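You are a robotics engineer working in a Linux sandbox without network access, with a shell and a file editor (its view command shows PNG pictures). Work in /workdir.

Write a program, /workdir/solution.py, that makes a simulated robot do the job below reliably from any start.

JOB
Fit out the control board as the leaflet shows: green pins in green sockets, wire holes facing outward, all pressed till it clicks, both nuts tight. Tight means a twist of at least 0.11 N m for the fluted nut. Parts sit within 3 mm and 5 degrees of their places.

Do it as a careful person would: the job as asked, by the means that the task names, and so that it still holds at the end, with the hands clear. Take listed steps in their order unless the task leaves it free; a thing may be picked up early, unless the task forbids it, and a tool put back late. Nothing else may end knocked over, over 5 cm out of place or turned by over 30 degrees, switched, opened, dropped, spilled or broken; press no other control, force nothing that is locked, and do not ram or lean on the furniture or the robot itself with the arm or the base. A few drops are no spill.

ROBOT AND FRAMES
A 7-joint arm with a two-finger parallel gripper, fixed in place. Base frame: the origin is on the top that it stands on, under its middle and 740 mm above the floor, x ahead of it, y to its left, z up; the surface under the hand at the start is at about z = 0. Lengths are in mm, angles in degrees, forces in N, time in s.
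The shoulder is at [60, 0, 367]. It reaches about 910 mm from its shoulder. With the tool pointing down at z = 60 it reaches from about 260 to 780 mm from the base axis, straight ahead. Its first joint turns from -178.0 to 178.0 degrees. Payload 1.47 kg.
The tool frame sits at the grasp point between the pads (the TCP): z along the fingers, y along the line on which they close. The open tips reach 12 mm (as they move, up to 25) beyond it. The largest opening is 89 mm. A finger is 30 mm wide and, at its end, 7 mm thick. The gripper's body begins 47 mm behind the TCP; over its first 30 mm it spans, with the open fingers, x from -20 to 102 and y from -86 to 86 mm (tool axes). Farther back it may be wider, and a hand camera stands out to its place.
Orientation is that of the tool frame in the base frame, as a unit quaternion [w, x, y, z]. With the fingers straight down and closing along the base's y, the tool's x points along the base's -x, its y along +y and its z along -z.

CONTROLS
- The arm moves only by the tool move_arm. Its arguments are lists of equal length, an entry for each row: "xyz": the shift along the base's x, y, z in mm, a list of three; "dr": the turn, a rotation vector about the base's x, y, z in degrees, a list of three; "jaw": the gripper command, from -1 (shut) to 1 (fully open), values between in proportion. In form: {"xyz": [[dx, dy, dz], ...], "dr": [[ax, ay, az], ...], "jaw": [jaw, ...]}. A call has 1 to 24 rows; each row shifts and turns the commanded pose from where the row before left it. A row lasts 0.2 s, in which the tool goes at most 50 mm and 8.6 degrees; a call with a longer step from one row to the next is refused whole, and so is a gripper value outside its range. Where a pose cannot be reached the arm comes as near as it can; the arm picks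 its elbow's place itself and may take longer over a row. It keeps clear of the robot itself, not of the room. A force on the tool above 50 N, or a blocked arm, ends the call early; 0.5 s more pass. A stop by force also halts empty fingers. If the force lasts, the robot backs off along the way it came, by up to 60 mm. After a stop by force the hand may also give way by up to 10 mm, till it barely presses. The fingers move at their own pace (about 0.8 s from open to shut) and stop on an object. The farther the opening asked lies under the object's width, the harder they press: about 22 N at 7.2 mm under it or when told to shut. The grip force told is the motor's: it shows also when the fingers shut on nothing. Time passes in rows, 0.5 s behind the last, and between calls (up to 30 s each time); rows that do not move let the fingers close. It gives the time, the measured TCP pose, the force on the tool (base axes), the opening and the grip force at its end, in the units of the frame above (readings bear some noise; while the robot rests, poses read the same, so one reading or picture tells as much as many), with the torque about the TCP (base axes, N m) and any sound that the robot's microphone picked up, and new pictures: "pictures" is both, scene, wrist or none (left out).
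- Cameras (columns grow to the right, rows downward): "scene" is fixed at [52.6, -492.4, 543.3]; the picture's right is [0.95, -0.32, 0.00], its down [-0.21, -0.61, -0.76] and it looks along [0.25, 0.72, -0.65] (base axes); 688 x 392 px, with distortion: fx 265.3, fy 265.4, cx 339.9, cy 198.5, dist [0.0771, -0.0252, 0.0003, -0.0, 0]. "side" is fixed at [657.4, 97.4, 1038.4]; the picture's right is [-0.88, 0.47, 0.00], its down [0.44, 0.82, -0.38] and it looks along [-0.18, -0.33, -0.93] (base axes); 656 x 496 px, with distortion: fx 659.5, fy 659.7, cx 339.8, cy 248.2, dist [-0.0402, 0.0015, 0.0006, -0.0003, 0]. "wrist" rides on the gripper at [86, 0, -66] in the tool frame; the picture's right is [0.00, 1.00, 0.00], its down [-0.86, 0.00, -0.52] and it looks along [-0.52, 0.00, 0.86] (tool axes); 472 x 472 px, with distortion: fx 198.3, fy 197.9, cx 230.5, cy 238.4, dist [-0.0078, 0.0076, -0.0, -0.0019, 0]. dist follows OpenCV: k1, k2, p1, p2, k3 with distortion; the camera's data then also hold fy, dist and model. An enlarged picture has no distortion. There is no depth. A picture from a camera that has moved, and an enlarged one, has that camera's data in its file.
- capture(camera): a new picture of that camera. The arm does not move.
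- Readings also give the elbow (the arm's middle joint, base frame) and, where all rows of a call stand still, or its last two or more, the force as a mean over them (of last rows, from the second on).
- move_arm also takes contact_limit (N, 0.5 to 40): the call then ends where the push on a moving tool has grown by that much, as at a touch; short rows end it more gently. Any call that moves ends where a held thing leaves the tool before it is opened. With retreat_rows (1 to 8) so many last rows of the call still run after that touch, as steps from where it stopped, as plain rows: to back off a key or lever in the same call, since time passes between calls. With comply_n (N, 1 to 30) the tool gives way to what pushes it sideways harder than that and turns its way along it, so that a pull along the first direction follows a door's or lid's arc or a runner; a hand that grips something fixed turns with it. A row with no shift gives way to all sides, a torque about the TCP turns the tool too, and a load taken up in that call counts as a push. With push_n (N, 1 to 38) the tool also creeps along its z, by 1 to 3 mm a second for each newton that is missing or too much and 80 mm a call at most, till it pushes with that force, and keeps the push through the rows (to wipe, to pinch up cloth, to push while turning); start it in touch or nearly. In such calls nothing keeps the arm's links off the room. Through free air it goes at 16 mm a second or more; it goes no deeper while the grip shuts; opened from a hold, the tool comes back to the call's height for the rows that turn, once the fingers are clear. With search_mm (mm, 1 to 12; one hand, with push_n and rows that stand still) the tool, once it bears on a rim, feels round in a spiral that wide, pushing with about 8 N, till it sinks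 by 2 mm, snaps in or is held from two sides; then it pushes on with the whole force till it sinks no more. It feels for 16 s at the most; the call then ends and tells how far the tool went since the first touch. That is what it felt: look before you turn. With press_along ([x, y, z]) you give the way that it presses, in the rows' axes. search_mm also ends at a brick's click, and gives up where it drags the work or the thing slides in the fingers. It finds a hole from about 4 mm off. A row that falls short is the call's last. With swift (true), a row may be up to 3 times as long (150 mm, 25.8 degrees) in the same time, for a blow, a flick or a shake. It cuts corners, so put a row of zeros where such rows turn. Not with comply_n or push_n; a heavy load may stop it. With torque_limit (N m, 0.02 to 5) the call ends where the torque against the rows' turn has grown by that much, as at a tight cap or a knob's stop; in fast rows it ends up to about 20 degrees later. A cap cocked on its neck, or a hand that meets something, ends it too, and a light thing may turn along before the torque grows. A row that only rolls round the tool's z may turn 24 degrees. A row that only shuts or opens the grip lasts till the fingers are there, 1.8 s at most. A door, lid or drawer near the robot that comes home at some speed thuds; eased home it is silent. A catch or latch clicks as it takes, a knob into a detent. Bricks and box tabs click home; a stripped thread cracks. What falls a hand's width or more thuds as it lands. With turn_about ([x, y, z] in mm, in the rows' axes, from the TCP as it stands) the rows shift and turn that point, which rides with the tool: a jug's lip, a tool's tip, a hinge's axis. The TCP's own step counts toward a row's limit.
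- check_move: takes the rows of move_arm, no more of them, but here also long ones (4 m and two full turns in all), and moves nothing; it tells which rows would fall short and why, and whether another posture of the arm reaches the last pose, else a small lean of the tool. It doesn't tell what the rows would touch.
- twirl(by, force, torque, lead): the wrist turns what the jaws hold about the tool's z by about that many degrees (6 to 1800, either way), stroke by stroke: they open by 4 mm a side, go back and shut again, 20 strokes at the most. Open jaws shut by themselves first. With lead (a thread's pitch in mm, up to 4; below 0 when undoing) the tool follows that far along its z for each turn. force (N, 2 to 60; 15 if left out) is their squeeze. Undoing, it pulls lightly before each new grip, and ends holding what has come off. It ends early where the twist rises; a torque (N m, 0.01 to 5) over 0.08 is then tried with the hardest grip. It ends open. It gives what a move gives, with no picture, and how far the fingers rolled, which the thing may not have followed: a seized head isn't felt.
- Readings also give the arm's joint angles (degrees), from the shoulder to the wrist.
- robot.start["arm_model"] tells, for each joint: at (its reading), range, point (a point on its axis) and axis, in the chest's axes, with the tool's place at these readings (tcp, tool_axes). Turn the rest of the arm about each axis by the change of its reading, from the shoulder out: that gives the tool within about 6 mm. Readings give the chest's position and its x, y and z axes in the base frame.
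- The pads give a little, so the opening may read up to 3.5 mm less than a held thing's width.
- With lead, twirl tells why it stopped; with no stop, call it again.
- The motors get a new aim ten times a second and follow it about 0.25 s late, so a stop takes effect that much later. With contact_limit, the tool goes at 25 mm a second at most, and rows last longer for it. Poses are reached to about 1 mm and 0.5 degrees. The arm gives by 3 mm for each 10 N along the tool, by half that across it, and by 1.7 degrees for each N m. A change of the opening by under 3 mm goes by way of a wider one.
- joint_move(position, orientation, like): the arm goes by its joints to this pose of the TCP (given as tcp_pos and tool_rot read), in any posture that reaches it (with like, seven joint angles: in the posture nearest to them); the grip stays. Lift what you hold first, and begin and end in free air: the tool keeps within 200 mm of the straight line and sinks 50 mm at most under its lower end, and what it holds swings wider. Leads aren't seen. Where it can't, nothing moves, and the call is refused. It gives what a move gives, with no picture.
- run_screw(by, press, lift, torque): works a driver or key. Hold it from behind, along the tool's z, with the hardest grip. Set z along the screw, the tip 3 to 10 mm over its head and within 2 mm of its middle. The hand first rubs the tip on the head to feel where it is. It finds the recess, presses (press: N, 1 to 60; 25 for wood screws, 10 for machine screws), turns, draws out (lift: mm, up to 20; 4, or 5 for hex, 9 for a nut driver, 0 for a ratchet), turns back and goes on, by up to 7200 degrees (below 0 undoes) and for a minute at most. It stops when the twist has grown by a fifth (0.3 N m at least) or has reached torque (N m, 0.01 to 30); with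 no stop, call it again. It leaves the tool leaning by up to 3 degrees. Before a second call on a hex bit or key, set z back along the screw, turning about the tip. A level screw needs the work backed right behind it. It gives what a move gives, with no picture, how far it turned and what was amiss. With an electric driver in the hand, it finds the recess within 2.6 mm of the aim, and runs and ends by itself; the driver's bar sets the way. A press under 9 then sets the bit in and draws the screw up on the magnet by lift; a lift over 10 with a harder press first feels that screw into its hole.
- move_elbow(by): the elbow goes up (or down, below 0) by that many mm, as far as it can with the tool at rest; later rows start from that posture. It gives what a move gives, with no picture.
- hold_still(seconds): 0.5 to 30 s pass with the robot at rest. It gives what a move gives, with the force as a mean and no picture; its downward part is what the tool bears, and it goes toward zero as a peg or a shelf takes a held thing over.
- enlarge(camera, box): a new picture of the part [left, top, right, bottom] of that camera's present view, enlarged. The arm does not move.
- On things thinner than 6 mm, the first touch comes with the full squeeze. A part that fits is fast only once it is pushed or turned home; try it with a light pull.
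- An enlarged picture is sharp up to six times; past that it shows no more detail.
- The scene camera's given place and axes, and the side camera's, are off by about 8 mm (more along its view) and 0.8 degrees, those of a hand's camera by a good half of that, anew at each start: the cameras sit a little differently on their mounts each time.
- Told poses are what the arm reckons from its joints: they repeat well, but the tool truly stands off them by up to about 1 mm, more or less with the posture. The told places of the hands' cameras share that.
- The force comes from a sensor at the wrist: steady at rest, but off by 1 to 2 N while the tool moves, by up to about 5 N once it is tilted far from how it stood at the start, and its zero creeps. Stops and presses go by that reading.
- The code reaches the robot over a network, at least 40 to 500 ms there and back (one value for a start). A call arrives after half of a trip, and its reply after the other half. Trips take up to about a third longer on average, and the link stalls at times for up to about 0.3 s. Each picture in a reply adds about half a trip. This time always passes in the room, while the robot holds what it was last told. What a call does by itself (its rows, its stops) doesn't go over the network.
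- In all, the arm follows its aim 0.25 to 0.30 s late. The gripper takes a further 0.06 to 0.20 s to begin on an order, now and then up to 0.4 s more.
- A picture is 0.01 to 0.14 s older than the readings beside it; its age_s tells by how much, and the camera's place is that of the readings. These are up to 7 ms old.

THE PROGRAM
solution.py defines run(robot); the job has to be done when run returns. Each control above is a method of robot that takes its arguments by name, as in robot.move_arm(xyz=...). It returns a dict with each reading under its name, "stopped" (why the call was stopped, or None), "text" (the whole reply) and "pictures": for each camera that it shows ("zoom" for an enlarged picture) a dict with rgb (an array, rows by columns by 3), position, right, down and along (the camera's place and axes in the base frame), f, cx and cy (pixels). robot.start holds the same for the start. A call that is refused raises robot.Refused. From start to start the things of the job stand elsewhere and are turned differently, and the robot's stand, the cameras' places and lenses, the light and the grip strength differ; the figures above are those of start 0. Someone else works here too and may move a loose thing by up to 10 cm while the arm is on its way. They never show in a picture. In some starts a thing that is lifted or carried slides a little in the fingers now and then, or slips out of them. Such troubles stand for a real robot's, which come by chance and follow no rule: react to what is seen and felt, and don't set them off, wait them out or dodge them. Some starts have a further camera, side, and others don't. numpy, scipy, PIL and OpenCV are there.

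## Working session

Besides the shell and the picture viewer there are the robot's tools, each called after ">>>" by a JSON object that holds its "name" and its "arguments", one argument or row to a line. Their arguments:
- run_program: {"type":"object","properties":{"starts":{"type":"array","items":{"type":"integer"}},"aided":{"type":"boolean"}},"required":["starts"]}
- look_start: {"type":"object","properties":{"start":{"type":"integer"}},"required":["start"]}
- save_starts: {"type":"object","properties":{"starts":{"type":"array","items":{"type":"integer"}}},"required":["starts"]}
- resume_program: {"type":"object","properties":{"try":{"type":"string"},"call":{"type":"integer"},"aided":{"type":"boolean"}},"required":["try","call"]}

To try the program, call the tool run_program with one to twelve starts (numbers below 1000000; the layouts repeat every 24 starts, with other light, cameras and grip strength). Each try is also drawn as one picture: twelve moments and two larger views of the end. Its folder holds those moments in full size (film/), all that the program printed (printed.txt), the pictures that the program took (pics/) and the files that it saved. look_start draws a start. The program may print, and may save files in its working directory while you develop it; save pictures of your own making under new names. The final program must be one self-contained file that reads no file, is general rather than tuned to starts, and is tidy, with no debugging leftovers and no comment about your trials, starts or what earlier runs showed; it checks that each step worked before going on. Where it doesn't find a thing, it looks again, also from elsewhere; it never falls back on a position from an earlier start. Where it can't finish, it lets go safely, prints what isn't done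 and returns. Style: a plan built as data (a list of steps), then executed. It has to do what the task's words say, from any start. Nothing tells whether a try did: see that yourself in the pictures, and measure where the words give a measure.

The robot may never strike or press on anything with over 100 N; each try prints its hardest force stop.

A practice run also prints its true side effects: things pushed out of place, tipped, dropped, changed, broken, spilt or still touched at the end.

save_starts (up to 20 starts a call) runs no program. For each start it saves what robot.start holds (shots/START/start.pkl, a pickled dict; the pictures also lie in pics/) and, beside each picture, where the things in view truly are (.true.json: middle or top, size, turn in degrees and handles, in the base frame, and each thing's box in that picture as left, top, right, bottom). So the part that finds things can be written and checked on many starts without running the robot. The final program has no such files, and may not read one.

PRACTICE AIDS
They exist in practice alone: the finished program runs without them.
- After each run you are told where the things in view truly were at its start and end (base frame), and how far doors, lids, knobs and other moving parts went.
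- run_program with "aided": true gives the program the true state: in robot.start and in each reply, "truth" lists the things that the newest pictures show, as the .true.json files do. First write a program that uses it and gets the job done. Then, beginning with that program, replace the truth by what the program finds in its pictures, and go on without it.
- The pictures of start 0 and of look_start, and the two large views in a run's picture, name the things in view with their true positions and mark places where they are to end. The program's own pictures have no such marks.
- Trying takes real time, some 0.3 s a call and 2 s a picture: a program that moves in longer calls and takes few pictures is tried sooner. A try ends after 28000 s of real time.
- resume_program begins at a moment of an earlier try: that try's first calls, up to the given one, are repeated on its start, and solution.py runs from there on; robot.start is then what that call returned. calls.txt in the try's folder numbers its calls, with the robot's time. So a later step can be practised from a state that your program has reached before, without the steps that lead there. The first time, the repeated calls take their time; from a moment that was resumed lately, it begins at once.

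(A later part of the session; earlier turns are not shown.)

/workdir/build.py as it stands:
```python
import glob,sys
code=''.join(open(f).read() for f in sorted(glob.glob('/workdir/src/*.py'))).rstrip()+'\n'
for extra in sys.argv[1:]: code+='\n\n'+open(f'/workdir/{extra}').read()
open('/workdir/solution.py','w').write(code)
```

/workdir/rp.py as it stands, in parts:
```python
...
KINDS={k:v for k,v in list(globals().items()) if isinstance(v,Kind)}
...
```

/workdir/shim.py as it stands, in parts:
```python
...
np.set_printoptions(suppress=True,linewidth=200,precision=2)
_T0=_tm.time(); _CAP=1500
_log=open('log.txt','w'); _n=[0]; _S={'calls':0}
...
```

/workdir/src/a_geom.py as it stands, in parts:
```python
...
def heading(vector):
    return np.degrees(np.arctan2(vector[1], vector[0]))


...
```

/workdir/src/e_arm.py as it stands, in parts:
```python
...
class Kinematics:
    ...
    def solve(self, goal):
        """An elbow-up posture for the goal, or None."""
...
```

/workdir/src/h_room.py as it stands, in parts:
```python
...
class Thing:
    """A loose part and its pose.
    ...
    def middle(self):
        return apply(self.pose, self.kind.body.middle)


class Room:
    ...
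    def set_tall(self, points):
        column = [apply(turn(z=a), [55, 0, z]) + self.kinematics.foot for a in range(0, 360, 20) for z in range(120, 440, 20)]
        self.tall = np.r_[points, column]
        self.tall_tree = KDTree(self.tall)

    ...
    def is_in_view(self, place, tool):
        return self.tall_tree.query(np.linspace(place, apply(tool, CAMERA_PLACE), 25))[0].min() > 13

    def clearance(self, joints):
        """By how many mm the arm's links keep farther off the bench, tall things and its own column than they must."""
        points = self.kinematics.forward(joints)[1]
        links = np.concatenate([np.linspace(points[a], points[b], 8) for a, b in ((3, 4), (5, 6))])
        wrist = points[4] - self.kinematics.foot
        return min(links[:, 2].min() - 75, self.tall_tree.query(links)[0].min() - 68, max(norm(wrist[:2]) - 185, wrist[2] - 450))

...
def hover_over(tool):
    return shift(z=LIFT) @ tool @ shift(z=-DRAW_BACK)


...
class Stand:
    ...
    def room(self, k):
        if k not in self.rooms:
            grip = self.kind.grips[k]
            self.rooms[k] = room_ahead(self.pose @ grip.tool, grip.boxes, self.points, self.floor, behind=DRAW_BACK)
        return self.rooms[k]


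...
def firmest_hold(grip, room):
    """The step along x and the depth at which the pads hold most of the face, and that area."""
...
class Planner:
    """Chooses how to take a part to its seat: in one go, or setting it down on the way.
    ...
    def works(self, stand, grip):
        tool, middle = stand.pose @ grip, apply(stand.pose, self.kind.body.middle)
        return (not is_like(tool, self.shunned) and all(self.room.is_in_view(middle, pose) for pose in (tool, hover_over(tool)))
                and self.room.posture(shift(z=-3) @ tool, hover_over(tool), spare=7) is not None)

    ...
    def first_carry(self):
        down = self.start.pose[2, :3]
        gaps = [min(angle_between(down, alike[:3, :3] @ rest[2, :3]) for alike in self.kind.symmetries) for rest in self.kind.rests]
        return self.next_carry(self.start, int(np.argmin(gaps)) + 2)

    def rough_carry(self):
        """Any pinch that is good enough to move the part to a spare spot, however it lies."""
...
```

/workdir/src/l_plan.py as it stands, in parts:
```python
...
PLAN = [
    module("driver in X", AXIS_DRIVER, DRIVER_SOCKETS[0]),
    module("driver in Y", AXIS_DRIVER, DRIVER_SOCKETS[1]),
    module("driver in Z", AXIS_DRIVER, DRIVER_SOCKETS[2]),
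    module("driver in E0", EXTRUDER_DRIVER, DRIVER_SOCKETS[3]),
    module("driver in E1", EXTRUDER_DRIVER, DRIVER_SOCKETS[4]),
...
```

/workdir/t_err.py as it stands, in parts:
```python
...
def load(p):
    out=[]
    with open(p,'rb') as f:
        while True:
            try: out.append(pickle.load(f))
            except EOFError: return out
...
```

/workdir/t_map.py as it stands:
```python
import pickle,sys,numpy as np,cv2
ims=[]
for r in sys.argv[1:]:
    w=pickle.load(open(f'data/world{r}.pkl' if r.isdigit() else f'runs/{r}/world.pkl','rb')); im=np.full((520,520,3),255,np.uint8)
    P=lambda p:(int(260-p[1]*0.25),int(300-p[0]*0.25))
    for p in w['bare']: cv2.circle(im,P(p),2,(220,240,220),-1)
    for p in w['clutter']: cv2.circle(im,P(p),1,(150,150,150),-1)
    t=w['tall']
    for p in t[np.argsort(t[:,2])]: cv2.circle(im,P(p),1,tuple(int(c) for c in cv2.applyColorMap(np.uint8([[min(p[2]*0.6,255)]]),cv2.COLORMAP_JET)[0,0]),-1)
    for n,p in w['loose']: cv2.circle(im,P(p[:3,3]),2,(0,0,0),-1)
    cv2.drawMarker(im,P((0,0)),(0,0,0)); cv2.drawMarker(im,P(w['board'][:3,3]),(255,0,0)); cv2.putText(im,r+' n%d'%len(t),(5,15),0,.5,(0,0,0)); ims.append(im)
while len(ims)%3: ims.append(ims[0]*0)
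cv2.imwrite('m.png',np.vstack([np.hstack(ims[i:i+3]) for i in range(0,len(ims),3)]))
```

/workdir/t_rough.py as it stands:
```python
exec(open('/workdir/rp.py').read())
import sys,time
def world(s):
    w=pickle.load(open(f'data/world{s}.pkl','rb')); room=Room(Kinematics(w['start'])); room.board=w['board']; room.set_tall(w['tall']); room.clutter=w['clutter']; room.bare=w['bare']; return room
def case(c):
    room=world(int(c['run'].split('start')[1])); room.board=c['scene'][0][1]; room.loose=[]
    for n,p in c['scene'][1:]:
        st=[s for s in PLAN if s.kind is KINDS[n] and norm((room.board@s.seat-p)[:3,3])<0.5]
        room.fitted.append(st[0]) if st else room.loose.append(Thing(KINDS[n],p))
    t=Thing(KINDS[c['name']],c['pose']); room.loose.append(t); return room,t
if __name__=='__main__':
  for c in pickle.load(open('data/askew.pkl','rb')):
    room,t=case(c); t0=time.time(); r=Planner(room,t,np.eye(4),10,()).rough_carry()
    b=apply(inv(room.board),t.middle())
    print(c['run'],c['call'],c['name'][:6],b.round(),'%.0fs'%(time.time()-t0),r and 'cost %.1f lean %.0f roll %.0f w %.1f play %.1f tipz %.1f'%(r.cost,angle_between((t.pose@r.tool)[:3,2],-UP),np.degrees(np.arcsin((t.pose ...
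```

```bash
cd /workdir && python3 t_map.py 027_start0 027_start7 && cp runs/027_start0/world.pkl data/world0.pkl && cp runs/027_start7/world.pkl data/world7.pkl && python3 t_plan.py 0 7 | sed 's/ a[0-9]*//g; s/ w[0-9]*//g'; head -40 runs/027_start7/log.txt | cut -c1-170
```

```text
0 AXd 0/0 |AXd 0/0 |AXd 0/0 |EXd 0/0 |EXd 0/0 |GRb 0/0 |GRb 30/30 |ORb 15/15 |BLf 0/0P >60/30 |REf 0/0P >60/30 |RAm 0/0 |SPs 0/0 |SPs 30/30 |FAb 0/0 |FLn 0/0 |FLn 0/0 |FAf NONE(701,-413 1s)
7 AXd 0/0 |AXd 30/30 |AXd 60/60 >0/0 |EXd 0/0 |EXd 0/0 |GRb 0/0 |GRb 0/0 |ORb 0/0 |BLf 0/0P >60/30 |REf 10/10P >60/30 |RAm 0/0 |SPs 0/0 |SPs 0/0 |FAb 0/0 |FLn 0/0 |FLn 30/30 >0/0 |FAf 0/0 
[1] move_arm 4  t 1.4 [439.6, -133.4, 379.8] F [0.0, 0.0, 0.0] w 88.8 0.1 j    
[2] joint_move   t 5.1 [474.5, -175.3, 344.6] F [0.2, -0.3, 0.0] w 88.8 0.1 j [-23 -20   0 143   0  32   0]   
[3] move_arm 1  t 6.0 [474.5, -175.4, 344.7] F [-0.1, -0.4, 0.3] w 88.8 0.1 j    
[4] enlarge keys ['stopped', 'text', '1.01 times; it has an f, cx and cy of its own', 'truth', 'pictures']
[5] joint_move   t 7.0 [493.3, -122.4, 344.6] F [0.0, -0.5, 0.0] w 88.8 0.0 j [-16 -20   0 143   0  32   0]   
[6] move_arm 1  t 7.8 [493.0, -122.8, 344.5] F [-0.1, -0.5, -0.1] w 88.8 0.1 j    
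[9]   search BOARD 1 at [ 430.8  -269.91   26.26] yaw -180 tilt 0 q 0.87 a 0.80 0.9s
[10] joint_move   t 10.9 [508.5, -35.7, 345.4] F [0.3, -1.1, 0.4] w 88.8 0.0 j [ -4 -25  -1 160   0   0   0]   
[11] move_arm 1  t 11.6 [508.6, -35.9, 345.0] F [0.3, -1.1, -0.1] w 88.8 0.0 j    
[13] joint_move   t 12.7 [509.6, 19.0, 345.0] F [0.2, -1.0, 0.5] w 88.8 0.0 j [  2 -24   0 160   0   0   0]   
[14] move_arm 1  t 13.4 [509.9, 19.2, 344.8] F [-0.2, -1.2, 0.3] w 88.8 0.0 j    
[16] joint_move   t 15.9 [407.3, -286.1, 345.4] F [0.3, -0.7, 0.3] w 88.8 0.0 j [-39 -24  -2 160  -4  -1   3]   
[17] move_arm 1  t 17.4 [407.4, -286.0, 345.4] F [0.3, -0.4, 0.4] w 88.8 0.0 j    
[19] joint_move   t 18.6 [439.4, -242.2, 345.0] F [-0.2, -1.0, 0.1] w 88.8 0.1 j [-33 -24  -1 160  -4  -1   3]   
[20] move_arm 1  t 19.4 [439.4, -242.2, 344.9] F [0.1, -0.8, 0.4] w 88.8 0.0 j    
[22] joint_move   t 21.1 [179.7, -434.1, 345.1] F [0.0, -0.3, 0.3] w 88.8 0.0 j [-75 -24   0 160   0   0   0]   
[23] move_arm 1  t 21.8 [179.7, -434.2, 344.8] F [0.2, -0.4, 0.5] w 88.8 0.0 j    
[25] joint_move   t 22.8 [231.8, -416.1, 344.6] F [0.2, -0.4, 0.5] w 88.8 0.1 j [-68 -24   1 160   0   0   0]   
[26] move_arm 1  t 23.6 [232.1, -415.7, 344.7] F [0.1, -0.3, 0.5] w 88.8 0.0 j    
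[28] joint_move   t 25.1 [63.4, -449.8, 344.6] F [-0.1, 0.1, 0.2] w 88.8 0.0 j [-87 -20  -2 144  -1  32   1]   
[29] move_arm 1  t 25.9 [63.9, -449.7, 344.6] F [0.0, 0.2, 0.1] w 88.8 0.1 j    
[31] joint_move   t 26.9 [118.3, -446.4, 344.4] F [-0.3, 0.0, 0.1] w 88.8 0.0 j [-82 -20   0 144   0  32   0]   
[32] move_arm 1  t 27.7 [118.5, -446.4, 345.5] F [-0.2, -0.1, 0.3] w 88.8 0.0 j    
[34] joint_move   t 29.2 [253.6, -406.4, 345.2] F [0.3, -0.3, 0.3] w 88.8 0.1 j [-63 -20  -1 143  -1  32   1]   
[35] move_arm 1  t 30.0 [253.3, -406.1, 345.0] F [0.1, -0.1, 0.2] w 88.8 0.1 j    
[37] joint_move   t 31.0 [301.8, -379.6, 344.8] F [0.2, 0.0, 0.2] w 88.8 0.1 j [-59 -20   1 143   0  32   0]   
[38] move_arm 1  t 31.7 [301.3, -379.8, 344.8] F [0.1, -0.1, 0.0] w 88.8 0.1 j    
[40] joint_move   t 33.1 [407.4, -286.7, 344.7] F [0.0, -0.3, 0.2] w 88.8 0.1 j [-39 -20  -1 143  -1  32   0]   
[41] move_arm 1  t 33.9 [407.1, -286.9, 344.7] F [0.0, -0.3, 0.0] w 88.8 0.1 j    
[43] joint_move   t 34.9 [440.1, -242.2, 344.6] F [-0.3, -0.5, 0.2] w 88.8 0.1 j [-32 -20   0 143  -1  32   1]   
[44] move_arm 1  t 35.7 [439.8, -242.5, 344.6] F [0.0, -0.3, 0.3] w 88.8 0.1 j    
[46] joint_move   t 37.0 [495.9, -113.4, 344.5] F [0.1, -0.7, 0.1] w 88.8 0.1 j [-15 -20   0 143   0  32   0]   
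[47] move_arm 1  t 37.8 [496.0, -112.9, 345.7] F [-0.1, -0.6, 0.2] w 88.8 0.0 j    
[49] joint_move   t 38.8 [506.3, -58.4, 345.4] F [0.2, -0.5, 0.2] w 88.8 0.1 j [ -8 -20   0 143   0  32   0]   
[50] move_arm 1  t 39.6 [506.2, -58.8, 345.4] F [0.1, -0.4, 0.3] w 88.8 0.1 j    
[52] joint_move   t 41.0 [502.5, 81.8, 345.1] F [0.1, -0.5, 0.0] w 88.8 0.0 j [ 10 -20   0 143   0  32   0]   
[53] move_arm 1  t 41.8 [502.5, 81.4, 345.2] F [0.2, -0.5, 0.1] w 88.8 0.0 j    
[55] joint_move   t 42.8 [489.0, 135.1, 345.3] F [0.1, -0.3, 0.0] w 88.8 0.0 j [ 17 -20   1 143   0  32   0]   
[56] move_arm 1  t 43.5 [489.4, 134.5, 345.2] F [0.0, -0.5, 0.1] w 88.8 0.1 j    
[58] joint_move   t 45.1 [429.0, 34.9, 345.1] F [0.0, 0.1, 0.4] w 88.8 0.1 j [  6 -20   0 134   0  66   0]   
```

View /workdir/m.png

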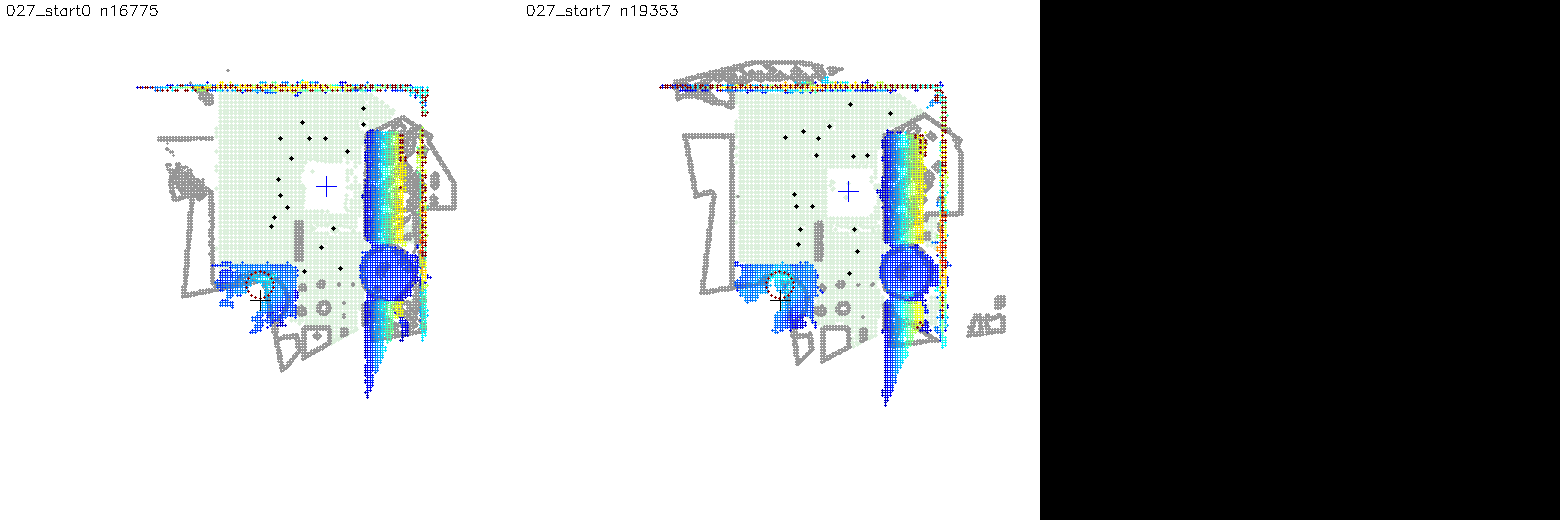

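```bash
cd /workdir && cat > t_b.py <<'E'
exec(open('/workdir/t_rough.py').read().split("if __name__")[0])
for path in ('data/old_worlds/world0.pkl','data/world0.pkl'):
    w=pickle.load(open(path,'rb')); room=world(0); room.set_tall(w['tall']); room.clutter=w['clutter']
    room.loose=[Thing(KINDS[n],p) for n,p in w['loose'] if n=='FAN']; t=room.loose[0]; room.fitted=PLAN[:16]
    P=Planner(room,t,PLAN[16].seat,26,()); print(path,t.middle(),heading(t.pose[:,0]),P.first_carry() is not None)
    near=room.tall[norm((room.tall-t.middle())[:,:2],axis=1)<50]; print(near[near[:,2]<80].T); c=room.clutter[norm((room.clutter-t.middle())[:,:2],axis=1)<45]; print(len(c),c[:12,:2].T)
    for k in P.start.costs:
        g=t.kind.grips[k]; tool,area=firmest_hold(g,np.minimum(g.room,P.start.room(k))); T=t.pose@tool
        ok=room.kinematics.solve(T)
        if ok is not None: print(k,'dir',T[:3,2],'cam',T[:3,0],'area %.0f'%area,'view',[room.is_in_view(t.middle(),p) for p in (T,hover_over(T))],'clear %.0f'%room.clearance(ok),P.works(P.start,tool))
    t0=time.time(); r=P.rough_carry(); print('rough',r and (r.cost,r.width,(t.pose@r.tool)[:3,2]),time.time()-t0)
E
python3 t_b.py; ls runs/027_start0/*s_FAN*
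```

```text
data/old_worlds/world0.pkl [ 700.9  -413.48    5.45] 96.04306848786226 False
[[ 660.  660.  660.  660.  660.  660.  670.  670.  670.  670.  670.  670.  670.  670.]
 [-440. -440. -440. -440. -430. -430. -450. -450. -450. -450. -450. -440. -440. -430.]
 [  30.   40.   50.   60.   30.   40.   30.   40.   50.   60.   70.   30.   40.   30.]]
19 [[ 660.2  660.2  660.2  660.2  663.2  663.2  663.2  663.2  663.2  666.2  666.2  666.2]
 [-432.2 -429.2 -423.2 -420.2 -435.2 -432.2 -429.2 -423.2 -420.2 -441.2 -435.2 -432.2]]
14 dir [ 0.05 -0.5  -0.87] cam [ 0.09 -0.86  0.5 ] area 7 view [np.True_, np.True_] clear 84 True
15 dir [ 0.07 -0.7  -0.71] cam [ 0.07 -0.7   0.71] area 0 view [np.True_, np.True_] clear 60 True
16 dir [ 0.09 -0.86 -0.5 ] cam [ 0.05 -0.5   0.87] area 0 view [np.True_, np.True_] clear 26 True
37 dir [ 0.26  0.03 -0.97] cam [0.96 0.1  0.26] area 0 view [np.True_, np.True_] clear 65 True
38 dir [ 0.5   0.05 -0.87] cam [0.86 0.09 0.5 ] area 0 view [np.True_, np.True_] clear 39 True
39 dir [ 0.7   0.07 -0.71] cam [0.7  0.07 0.71] area 0 view [np.True_, np.True_] clear 24 True
40 dir [ 0.86  0.09 -0.5 ] cam [0.5  0.05 0.87] area 0 view [np.False_, np.False_] clear -15 False
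56 dir [ 0.09 -0.86 -0.5 ] cam [-0.05  0.5  -0.87] area 0 view [np.True_, np.True_] clear 69 True
57 dir [ 0.07 -0.7  -0.71] cam [-0.07  0.7  -0.71] area 0 view [np.True_, np.True_] clear 81 True
58 dir [ 0.05 -0.5  -0.87] cam [-0.09  0.86 -0.5 ] area 7 view [np.True_, np.True_] clear 84 True
80 dir [ 0.86  0.09 -0.5 ] cam [-0.5  -0.05 -0.87] area 0 view [np.False_, np.False_] clear 9 False
81 dir [ 0.7   0.07 -0.71] cam [-0.7  -0.07 -0.71] area 0 view [np.False_, np.False_] clear 36 False
82 dir [ 0.5   0.05 -0.87] cam [-0.86 -0.09 -0.5 ] area 0 view [np.False_, np.True_] clear 49 False
83 dir [ 0.26  0.03 -0.97] cam [-0.96 -0.1  -0.26] area 0 view [np.True_, np.True_] clear 53 True
rough (np.float64(-1.8337493055218068), np.float64(40.94740808411325), array([ 0.04, -0.25, -0.97])) 2.0943410396575928
data/world0.pkl [ 700.79 -413.26    5.44] -173.97573213657708 False
[[ 660.  660.  660.  660.  660.  660.  660.  670.  670.  670.  670.  670.  670.  670.  670.  670.  670.  680.  680.]
 [-440. -440. -440. -440. -440. -430. -430. -450. -450. -450. -450. -450. -440. -440. -440. -430. -430. -450. -440.]
 [  30.   40.   50.   60.   70.   30.   40.   30.   40.   50.   60.   70.   30.   40.   50.   30.   40.   40.   40.]]
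19 [[ 660.2  660.2  660.2  660.2  663.2  663.2  663.2  663.2  663.2  666.2  666.2  666.2]
 [-432.2 -429.2 -423.2 -420.2 -435.2 -432.2 -429.2 -423.2 -420.2 -441.2 -435.2 -432.2]]
13 dir [ 0.26  0.03 -0.97] cam [0.96 0.1  0.26] area 0 view [np.True_, np.True_] clear 57 True
14 dir [ 0.5   0.05 -0.87] cam [0.86 0.09 0.5 ] area 0 view [np.True_, np.True_] clear 39 True
15 dir [ 0.7   0.07 -0.71] cam [0.7  0.07 0.71] area 0 view [np.True_, np.True_] clear 28 True
16 dir [ 0.86  0.09 -0.5 ] cam [0.5  0.05 0.87] area 0 view [np.True_, np.False_] clear -16 False
32 dir [ 0.09 -0.86 -0.5 ] cam [-0.05  0.5  -0.87] area 0 view [np.True_, np.True_] clear 69 True
33 dir [ 0.07 -0.7  -0.71] cam [-0.07  0.7  -0.71] area 0 view [np.True_, np.True_] clear 84 True
34 dir [ 0.05 -0.5  -0.87] cam [-0.09  0.86 -0.5 ] area 7 view [np.True_, np.True_] clear 81 True
56 dir [ 0.86  0.09 -0.5 ] cam [-0.5  -0.05 -0.87] area 0 view [np.False_, np.False_] clear 9 False
57 dir [ 0.7   0.07 -0.71] cam [-0.7  -0.07 -0.71] area 0 view [np.False_, np.False_] clear 31 False
58 dir [ 0.5   0.05 -0.87] cam [-0.86 -0.09 -0.5 ] area 0 view [np.False_, np.True_] clear 49 False
59 dir [ 0.26  0.03 -0.97] cam [-0.96 -0.1  -0.26] area 0 view [np.True_, np.True_] clear 56 True
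86 dir [ 0.05 -0.5  -0.87] cam [ 0.09 -0.86  0.5 ] area 7 view [np.True_, np.True_] clear 81 True
87 dir [ 0.07 -0.7  -0.71] cam [ 0.07 -0.7   0.71] area 0 view [np.True_, np.True_] clear 60 True
88 dir [ 0.09 -0.86 -0.5 ] cam [ 0.05 -0.5   0.87] area 0 view [np.True_, np.True_] clear 26 True
rough (np.float64(-1.8326401882286836), np.float64(40.95144156198569), array([ 0.04, -0.25, -0.97])) 2.124480724334717
runs/027_start0/v0123_s_FAN.jpg
runs/027_start0/v0124_s_FAN.jpg
runs/027_start0/v0131_s_FAN.jpg
runs/027_start0/v0132_s_FAN.jpg
runs/027_start0/v0145_s_FAN.jpg
```

```bash
cd /workdir && sed -i 's/_CAP=1500/_CAP=2400/' shim.py && python3 build.py shim.py && rm -rf data/src_v6 && cp -r src data/src_v6
```

```text
(no output)
```

>>> {"name": "run_program", "arguments": {
  "starts": [0,1,2,3],
  "aided": true
}}

```text
start 0: the program ran to its end; ended at 2068 s after 1217 calls; force stops 0; side effects: none; picture: runs/028_start0/film.png
truly, at the start (base frame, mm): control board middle [455.0, -267.0, 31.0], turned 176.0 degrees; tall spacer middle [569.0, -123.0, 16.0], turned 70.0 degrees; tall spacer middle [766.0, -412.0, 16.0], turned -148.0 degrees; fan bracket middle [285.0, -295.0, 7.0], turned -92.0 degrees; axis driver middle [648.0, -263.0, 11.0], turned 144.0 degrees; axis driver middle [646.0, -83.0, 11.0], turned 150.0 degrees; axis driver middle [710.0, -171.0, 11.0], turned 11.0 degrees; extruder driver middle [649.0, -199.0, 11.0], turned -46.0 degrees; extruder driver middle [329.0, -57.0, 11.0], turned -19.0 degrees; radio module middle [593.0, -348.0, 7.0], turned 104.0 degrees; terminal block middle [112.0, -177.0, 12.0], turned -62.0 degrees; terminal block middle [482.0, -72.0, 12.0], turned 101.0 degrees; terminal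 block middle [292.0, -45.0, 12.0], turned -133.0 degrees; flat fuse middle [217.0, -253.0, 3.0], turned -57.0 degrees; flat fuse middle [410.0, -84.0, 3.0], turned -171.0 degrees; fluted nut middle [126.0, -321.0, 6.0], turned -53.0 degrees
truly, at the end (base frame, mm): control board middle [452.0, -267.0, 31.0], turned 176.0 degrees; tall spacer middle [533.0, -263.0, 32.0], turned 38.0 degrees; tall spacer middle [373.0, -252.0, 32.0], turned -144.0 degrees; fan bracket middle [453.0, -257.0, 54.0], turned -4.0 degrees; axis driver middle [480.0, -259.0, 29.0], turned 176.0 degrees; axis driver middle [507.0, -261.0, 29.0], turned 176.0 degrees; axis driver middle [453.0, -257.0, 29.0], turned 176.0 degrees; extruder driver middle [426.0, -255.0, 29.0], turned 176.0 degrees; extruder driver middle [399.0, -253.0, 29.0], turned 177.0 degrees; radio module middle [387.0, -202.0, 26.0], turned 176.0 degrees; terminal block middle [500.0, -209.0, 28.0], turned 176.0 degrees; terminal block middle [530.0, -211.0, 28.0], turned 176.0 degrees; terminal block middle [471.0, -207.0, 28.0], turned 176.0 degrees; flat fuse middle [441.0, -206.0, 28.0], turned -4.0 degrees; flat fuse middle [417.0, -204.0, 28.0], turned -4.0 degrees; fluted nut middle [533.0, -262.0, 61.0], turned -64.0 degrees
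driver in E1: the part did not click home
driver in E1: the part did not click home
driver in E1: the extruder driver did not come up with the hand
driver in E1: the part did not click home
driver in E1: the part did not click home
driver in E1: the extruder driver did not come up with the hand
first nut: the fluted nut is not where it was expected
The board is fitted out.
real 1546 s

start 1: the program ran to its end; ended at 1564 s after 929 calls; force stops 0; side effects: none; picture: runs/028_start1/film.png
truly, at the start (base frame, mm): control board middle [497.0, -333.0, 31.0], turned 177.0 degrees; tall spacer middle [660.0, -336.0, 16.0], turned 76.0 degrees; tall spacer middle [612.0, -101.0, 16.0], turned -170.0 degrees; fan bracket middle [337.0, -342.0, 7.0], turned -93.0 degrees; axis driver middle [647.0, -267.0, 11.0], turned 148.0 degrees; axis driver middle [741.0, -359.0, 11.0], turned -122.0 degrees; axis driver middle [637.0, -186.0, 11.0], turned 101.0 degrees; extruder driver middle [699.0, -156.0, 11.0], turned 7.0 degrees; extruder driver middle [658.0, -47.0, 11.0], turned -164.0 degrees; radio module middle [724.0, -287.0, 7.0], turned -161.0 degrees; terminal block middle [207.0, -251.0, 12.0], turned -122.0 degrees; terminal block middle [393.0, -160.0, 12.0], turned 118.0 degrees; terminal block middle [588.0, -147.0, 12.0], turned 119.0 degrees; flat fuse middle [363.0, -21.0, 3.0], turned -20.0 degrees; flat fuse middle [544.0, -172.0, 3.0], turned -106.0 degrees; fluted nut middle [156.0, -205.0, 6.0], turned 75.0 degrees
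truly, at the end (base frame, mm): control board middle [497.0, -333.0, 31.0], turned 178.0 degrees; tall spacer middle [418.0, -319.0, 32.0], turned 70.0 degrees; tall spacer middle [578.0, -326.0, 32.0], turned 160.0 degrees; fan bracket middle [498.0, -322.0, 54.0], turned -2.0 degrees; axis driver middle [525.0, -324.0, 29.0], turned 177.0 degrees; axis driver middle [498.0, -323.0, 29.0], turned 178.0 degrees; axis driver middle [552.0, -325.0, 29.0], turned 178.0 degrees; extruder driver middle [444.0, -320.0, 29.0], turned 178.0 degrees; extruder driver middle [471.0, -322.0, 29.0], turned 177.0 degrees; radio module middle [430.0, -269.0, 25.0], turned 178.0 degrees; terminal block middle [544.0, -274.0, 28.0], turned 177.0 degrees; terminal block middle [574.0, -275.0, 28.0], turned 178.0 degrees; terminal block middle [514.0, -272.0, 28.0], turned 178.0 degrees; flat fuse middle [484.0, -271.0, 28.0], turned -2.0 degrees; flat fuse middle [460.0, -270.0, 28.0], turned -2.0 degrees; fluted nut middle [418.0, -319.0, 61.0], turned 74.0 degrees
The board is fitted out.
real 1202 s

start 2: the program ran to its end; ended at 3177 s after 1766 calls; force stops 0; side effects: none; picture: runs/028_start2/film.png
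truly, at the start (base frame, mm): control board middle [278.0, 411.0, 31.0], turned -83.0 degrees; tall spacer middle [341.0, 698.0, 16.0], turned -126.0 degrees; tall spacer middle [343.0, 631.0, 16.0], turned 167.0 degrees; fan bracket middle [345.0, 235.0, 7.0], turned -2.0 degrees; axis driver middle [320.0, 753.0, 11.0], turned -112.0 degrees; axis driver middle [76.0, 521.0, 11.0], turned -86.0 degrees; axis driver middle [403.0, 553.0, 11.0], turned -44.0 degrees; extruder driver middle [315.0, 586.0, 11.0], turned 72.0 degrees; extruder driver middle [138.0, 585.0, 11.0], turned 111.0 degrees; radio module middle [190.0, 747.0, 7.0], turned 136.0 degrees; terminal block middle [292.0, 102.0, 12.0], turned -44.0 degrees; terminal block middle [64.0, 220.0, 12.0], turned -89.0 degrees; terminal block middle [272.0, 183.0, 12.0], turned 70.0 degrees; flat fuse middle [140.0, 503.0, 3.0], turned -97.0 degrees; flat fuse middle [102.0, 282.0, 3.0], turned 163.0 degrees; fluted nut middle [377.0, 67.0, 6.0], turned -72.0 degrees
truly, at the end (base frame, mm): control board middle [278.0, 410.0, 31.0], turned -83.0 degrees; tall spacer middle [278.0, 330.0, 32.0], turned 142.0 degrees; tall spacer middle [259.0, 489.0, 32.0], turned 172.0 degrees; fan bracket middle [268.0, 410.0, 54.0], turned 97.0 degrees; axis driver middle [268.0, 409.0, 29.0], turned -83.0 degrees; axis driver middle [262.0, 463.0, 29.0], turned -83.0 degrees; axis driver middle [265.0, 436.0, 29.0], turned -83.0 degrees; extruder driver middle [275.0, 356.0, 29.0], turned -83.0 degrees; extruder driver middle [272.0, 382.0, 29.0], turned -83.0 degrees; radio module middle [226.0, 334.0, 26.0], turned -83.0 degrees; terminal block middle [209.0, 476.0, 28.0], turned -83.0 degrees; terminal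 block middle [212.0, 447.0, 28.0], turned -83.0 degrees; terminal block middle [216.0, 417.0, 28.0], turned -83.0 degrees; flat fuse middle [220.0, 387.0, 28.0], turned 97.0 degrees; flat fuse middle [223.0, 363.0, 28.0], turned 97.0 degrees; fluted nut middle [278.0, 330.0, 63.0], turned 145.0 degrees
driver in X: the axis driver is not where it was expected
terminal block in BED: the hand was stopped: stopped in row 2: the force on the tool changed by as much as was asked; the commanded pose now lies on the row's line, as far along as the tool got
fuse in 15A: the part did not click home
fuse in 10A: the part did not click home
second spacer: the part found no way in
second spacer: the part found no way in
second spacer: the part found no way in
second spacer: the part found no way in
second spacer: the part found no way in
second spacer: the part found no way in
second spacer: the arm did not get there: the held thing left the tool; the commanded pose is now the measured one
first nut: the arm did not get there: the held thing left the tool; the commanded pose is now the measured one
Stopped: DEV TIME CAP.
Not done: second nut, fan
real 2447 s

start 3: the program ran to its end; ended at 1867 s after 1072 calls; force stops 0; side effects: none; picture: runs/028_start3/film.png
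truly, at the start (base frame, mm): control board middle [450.0, -263.0, 31.0], turned 180.0 degrees; tall spacer middle [745.0, -56.0, 16.0], turned -43.0 degrees; tall spacer middle [662.0, -25.0, 16.0], turned 107.0 degrees; fan bracket middle [285.0, -295.0, 7.0], turned -92.0 degrees; axis driver middle [389.0, -68.0, 11.0], turned -94.0 degrees; axis driver middle [577.0, -180.0, 11.0], turned -178.0 degrees; axis driver middle [577.0, -63.0, 11.0], turned 75.0 degrees; extruder driver middle [651.0, -303.0, 11.0], turned 71.0 degrees; extruder driver middle [496.0, -76.0, 11.0], turned 54.0 degrees; radio module middle [547.0, 41.0, 7.0], turned 166.0 degrees; terminal block middle [330.0, -310.0, 12.0], turned -88.0 degrees; terminal block middle [216.0, -327.0, 12.0], turned -118.0 degrees; terminal block middle [334.0, -49.0, 12.0], turned -90.0 degrees; flat fuse middle [289.0, -141.0, 5.0], turned -88.0 degrees; flat fuse middle [138.0, -333.0, 3.0], turned 139.0 degrees; fluted nut middle [266.0, -104.0, 6.0], turned 131.0 degrees
truly, at the end (base frame, mm): control board middle [447.0, -261.0, 31.0], turned -179.0 degrees; tall spacer middle [367.0, -252.0, 32.0], turned -63.0 degrees; tall spacer middle [527.0, -250.0, 32.0], turned 77.0 degrees; fan bracket middle [448.0, -251.0, 54.0], turned 1.0 degrees; axis driver middle [447.0, -251.0, 29.0], turned -179.0 degrees; axis driver middle [474.0, -250.0, 29.0], turned -179.0 degrees; axis driver middle [501.0, -250.0, 29.0], turned -179.0 degrees; extruder driver middle [393.0, -252.0, 29.0], turned -178.0 degrees; extruder driver middle [420.0, -251.0, 29.0], turned -179.0 degrees; radio module middle [376.0, -201.0, 26.0], turned -179.0 degrees; terminal block middle [520.0, -199.0, 28.0], turned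 -179.0 degrees; terminal block middle [490.0, -199.0, 28.0], turned -179.0 degrees; terminal block middle [460.0, -200.0, 28.0], turned -179.0 degrees; flat fuse middle [430.0, -200.0, 28.0], turned 1.0 degrees; flat fuse middle [406.0, -201.0, 28.0], turned 2.0 degrees; fluted nut middle [367.0, -252.0, 61.0], turned 72.0 degrees
driver in X: the arm did not get there: the held thing left the tool; the commanded pose is now the measured one
driver in Y: the axis driver is not where it was expected
fuse in 15A: the blue fuse could not be gripped where it lay
fuse in 15A: the hand was stopped: stopped in row 6: the force on the tool changed by as much as was asked; the commanded pose now lies on the row's line, as far along as the tool got
fuse in 15A: the blue fuse is not where it was expected
The board is fitted out.
real 1362 s
```

```bash
cd /workdir; for s in 0 1 2 3; do cp runs/028_start$s/world.pkl data/world$s.pkl; done; grep -n "choose\|TROUBLE\|DONE" runs/028_start0/log.txt | cut -c1-140 | sed -n 8,42p
```

```text
323:[307] -- attempt DONE driver in E0 49s
325:[307] -- choose driver in E1: at [328.73 -57.26  11.49] lean 0/0 w 8.9 cost 0.4  0s
373:[346] !! attempt TROUBLE the part did not click home
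400:[367] -- attempt DONE driver in E0 18s
421:[384] !! attempt TROUBLE the part did not click home
428:[388] -- choose driver in E1: at [ 400.02 -253.98   29.15] lean 0/0 w 13.9 cost 0.3  0s
448:[402] !! attempt TROUBLE the extruder driver did not come up with the hand
492:[435] -- attempt DONE driver in E0 19s
494:[435] -- choose driver in E1: at [563.31 -20.71  11.5 ] lean 0/0 w 8.9 cost 0.4  0s
544:[476] !! attempt TROUBLE the part did not click home
572:[498] -- attempt DONE driver in E0 18s
593:[515] !! attempt TROUBLE the part did not click home
600:[519] -- choose driver in E1: at [ 399.45 -254.4    29.14] lean 0/0 w 13.9 cost 0.3  0s
620:[533] !! attempt TROUBLE the extruder driver did not come up with the hand
652:[559] -- attempt DONE driver in E0 21s
662:[565] -- choose driver in E1: at [ 399.67 -255.43   34.22] lean 0/0 w 13.9 cost 0.3  0s
702:[595] -- attempt DONE driver in E1 44s
704:[595] -- choose terminal block in IN: at [481.22 -73.08  12.09] lean 0/0 w 11.9 cost 0.2  0s
757:[636] -- attempt DONE terminal block in IN 45s
759:[636] -- choose terminal block in BED: at [ 111.58 -178.03   12.1 ] lean 30/30 w 11.9 cost 1.6  0s
825:[690] -- attempt DONE terminal block in BED 51s
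827:[690] -- choose terminal block in HOT: at [291.74 -45.38  12.1 ] lean 15/15 w 11.9 cost 0.5  0s
882:[733] -- attempt DONE terminal block in HOT 40s
884:[733] -- choose fuse in 15A: at [ 215.99 -253.78    2.99] lean 0/0 w 18.8 cost 1.0 STAGE 0s
921:[759] -- choose fuse in 15A: at [ 471.61 -207.95   42.63] lean 60/30 w 18.8 cost 3.9  0s
981:[807] -- attempt DONE fuse in 15A 71s
983:[807] -- choose fuse in 10A: at [409.7  -84.9    2.98] lean 0/0 w 18.8 cost 0.7 STAGE 0s
1020:[833] -- choose fuse in 10A: at [ 533.6  -212.24   42.55] lean 60/30 w 18.8 cost 3.9  0s
1082:[883] -- attempt DONE fuse in 10A 74s
1084:[883] -- choose radio module: at [ 592.   -349.      7.18] lean 0/0 w 24.9 cost 0.8  0s
1121:[910] -- attempt DONE radio module 37s
1123:[910] -- choose first spacer: at [ 567.5  -124.46   16.29] lean 0/0 w 14.0 cost 0.3  0s
1167:[942] -- attempt DONE first spacer 39s
1169:[942] -- choose second spacer: at [ 764.38 -413.15   16.28] lean 30/30 w 14.0 cost 1.5  0s
1235:[995] -- attempt DONE second spacer 66s
```

```bash
cd /workdir && ls && wc -l src/*.py
```

```text
__pycache__
ba.py
build.py
collect.py
data
dev.py
e1.py
e2.py
e3.py
e4.py
ed.py
lg.py
lib.py
log.txt
m.jpg
m.png
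mech.py
mont.py
o1.txt
o2.txt
ortho.py
pics
pm.py
rp.py
runs
shim.py
shots
solution.py
src
start0
steps.txt
t_a.py
t_ask.py
t_b.py
t_board.py
t_board2.py
t_br.py
t_cal.py
t_col.py
t_err.py
t_find.py
t_ins.py
t_k.py
t_map.py
t_plan.py
t_rest.py
t_rough.py
t_seat.py
t_stat.py
t_steps.py
t_stereo.py
t_survey.py
t_sv.py
t_walls.py
t_world.py
t_x.py
t_y.py
tmp
    72 src/a_geom.py
    29 src/b_colour.py
    69 src/b_shape.py
   121 src/c_models.py
   169 src/d_find.py
   157 src/d_vision.py
   154 src/e_arm.py
    69 src/f_eye.py
   110 src/g_kinds.py
   262 src/h_room.py
   333 src/i_scout.py
   274 src/j_hand.py
   279 src/k_fit.py
    47 src/l_plan.py
  2145 total
```

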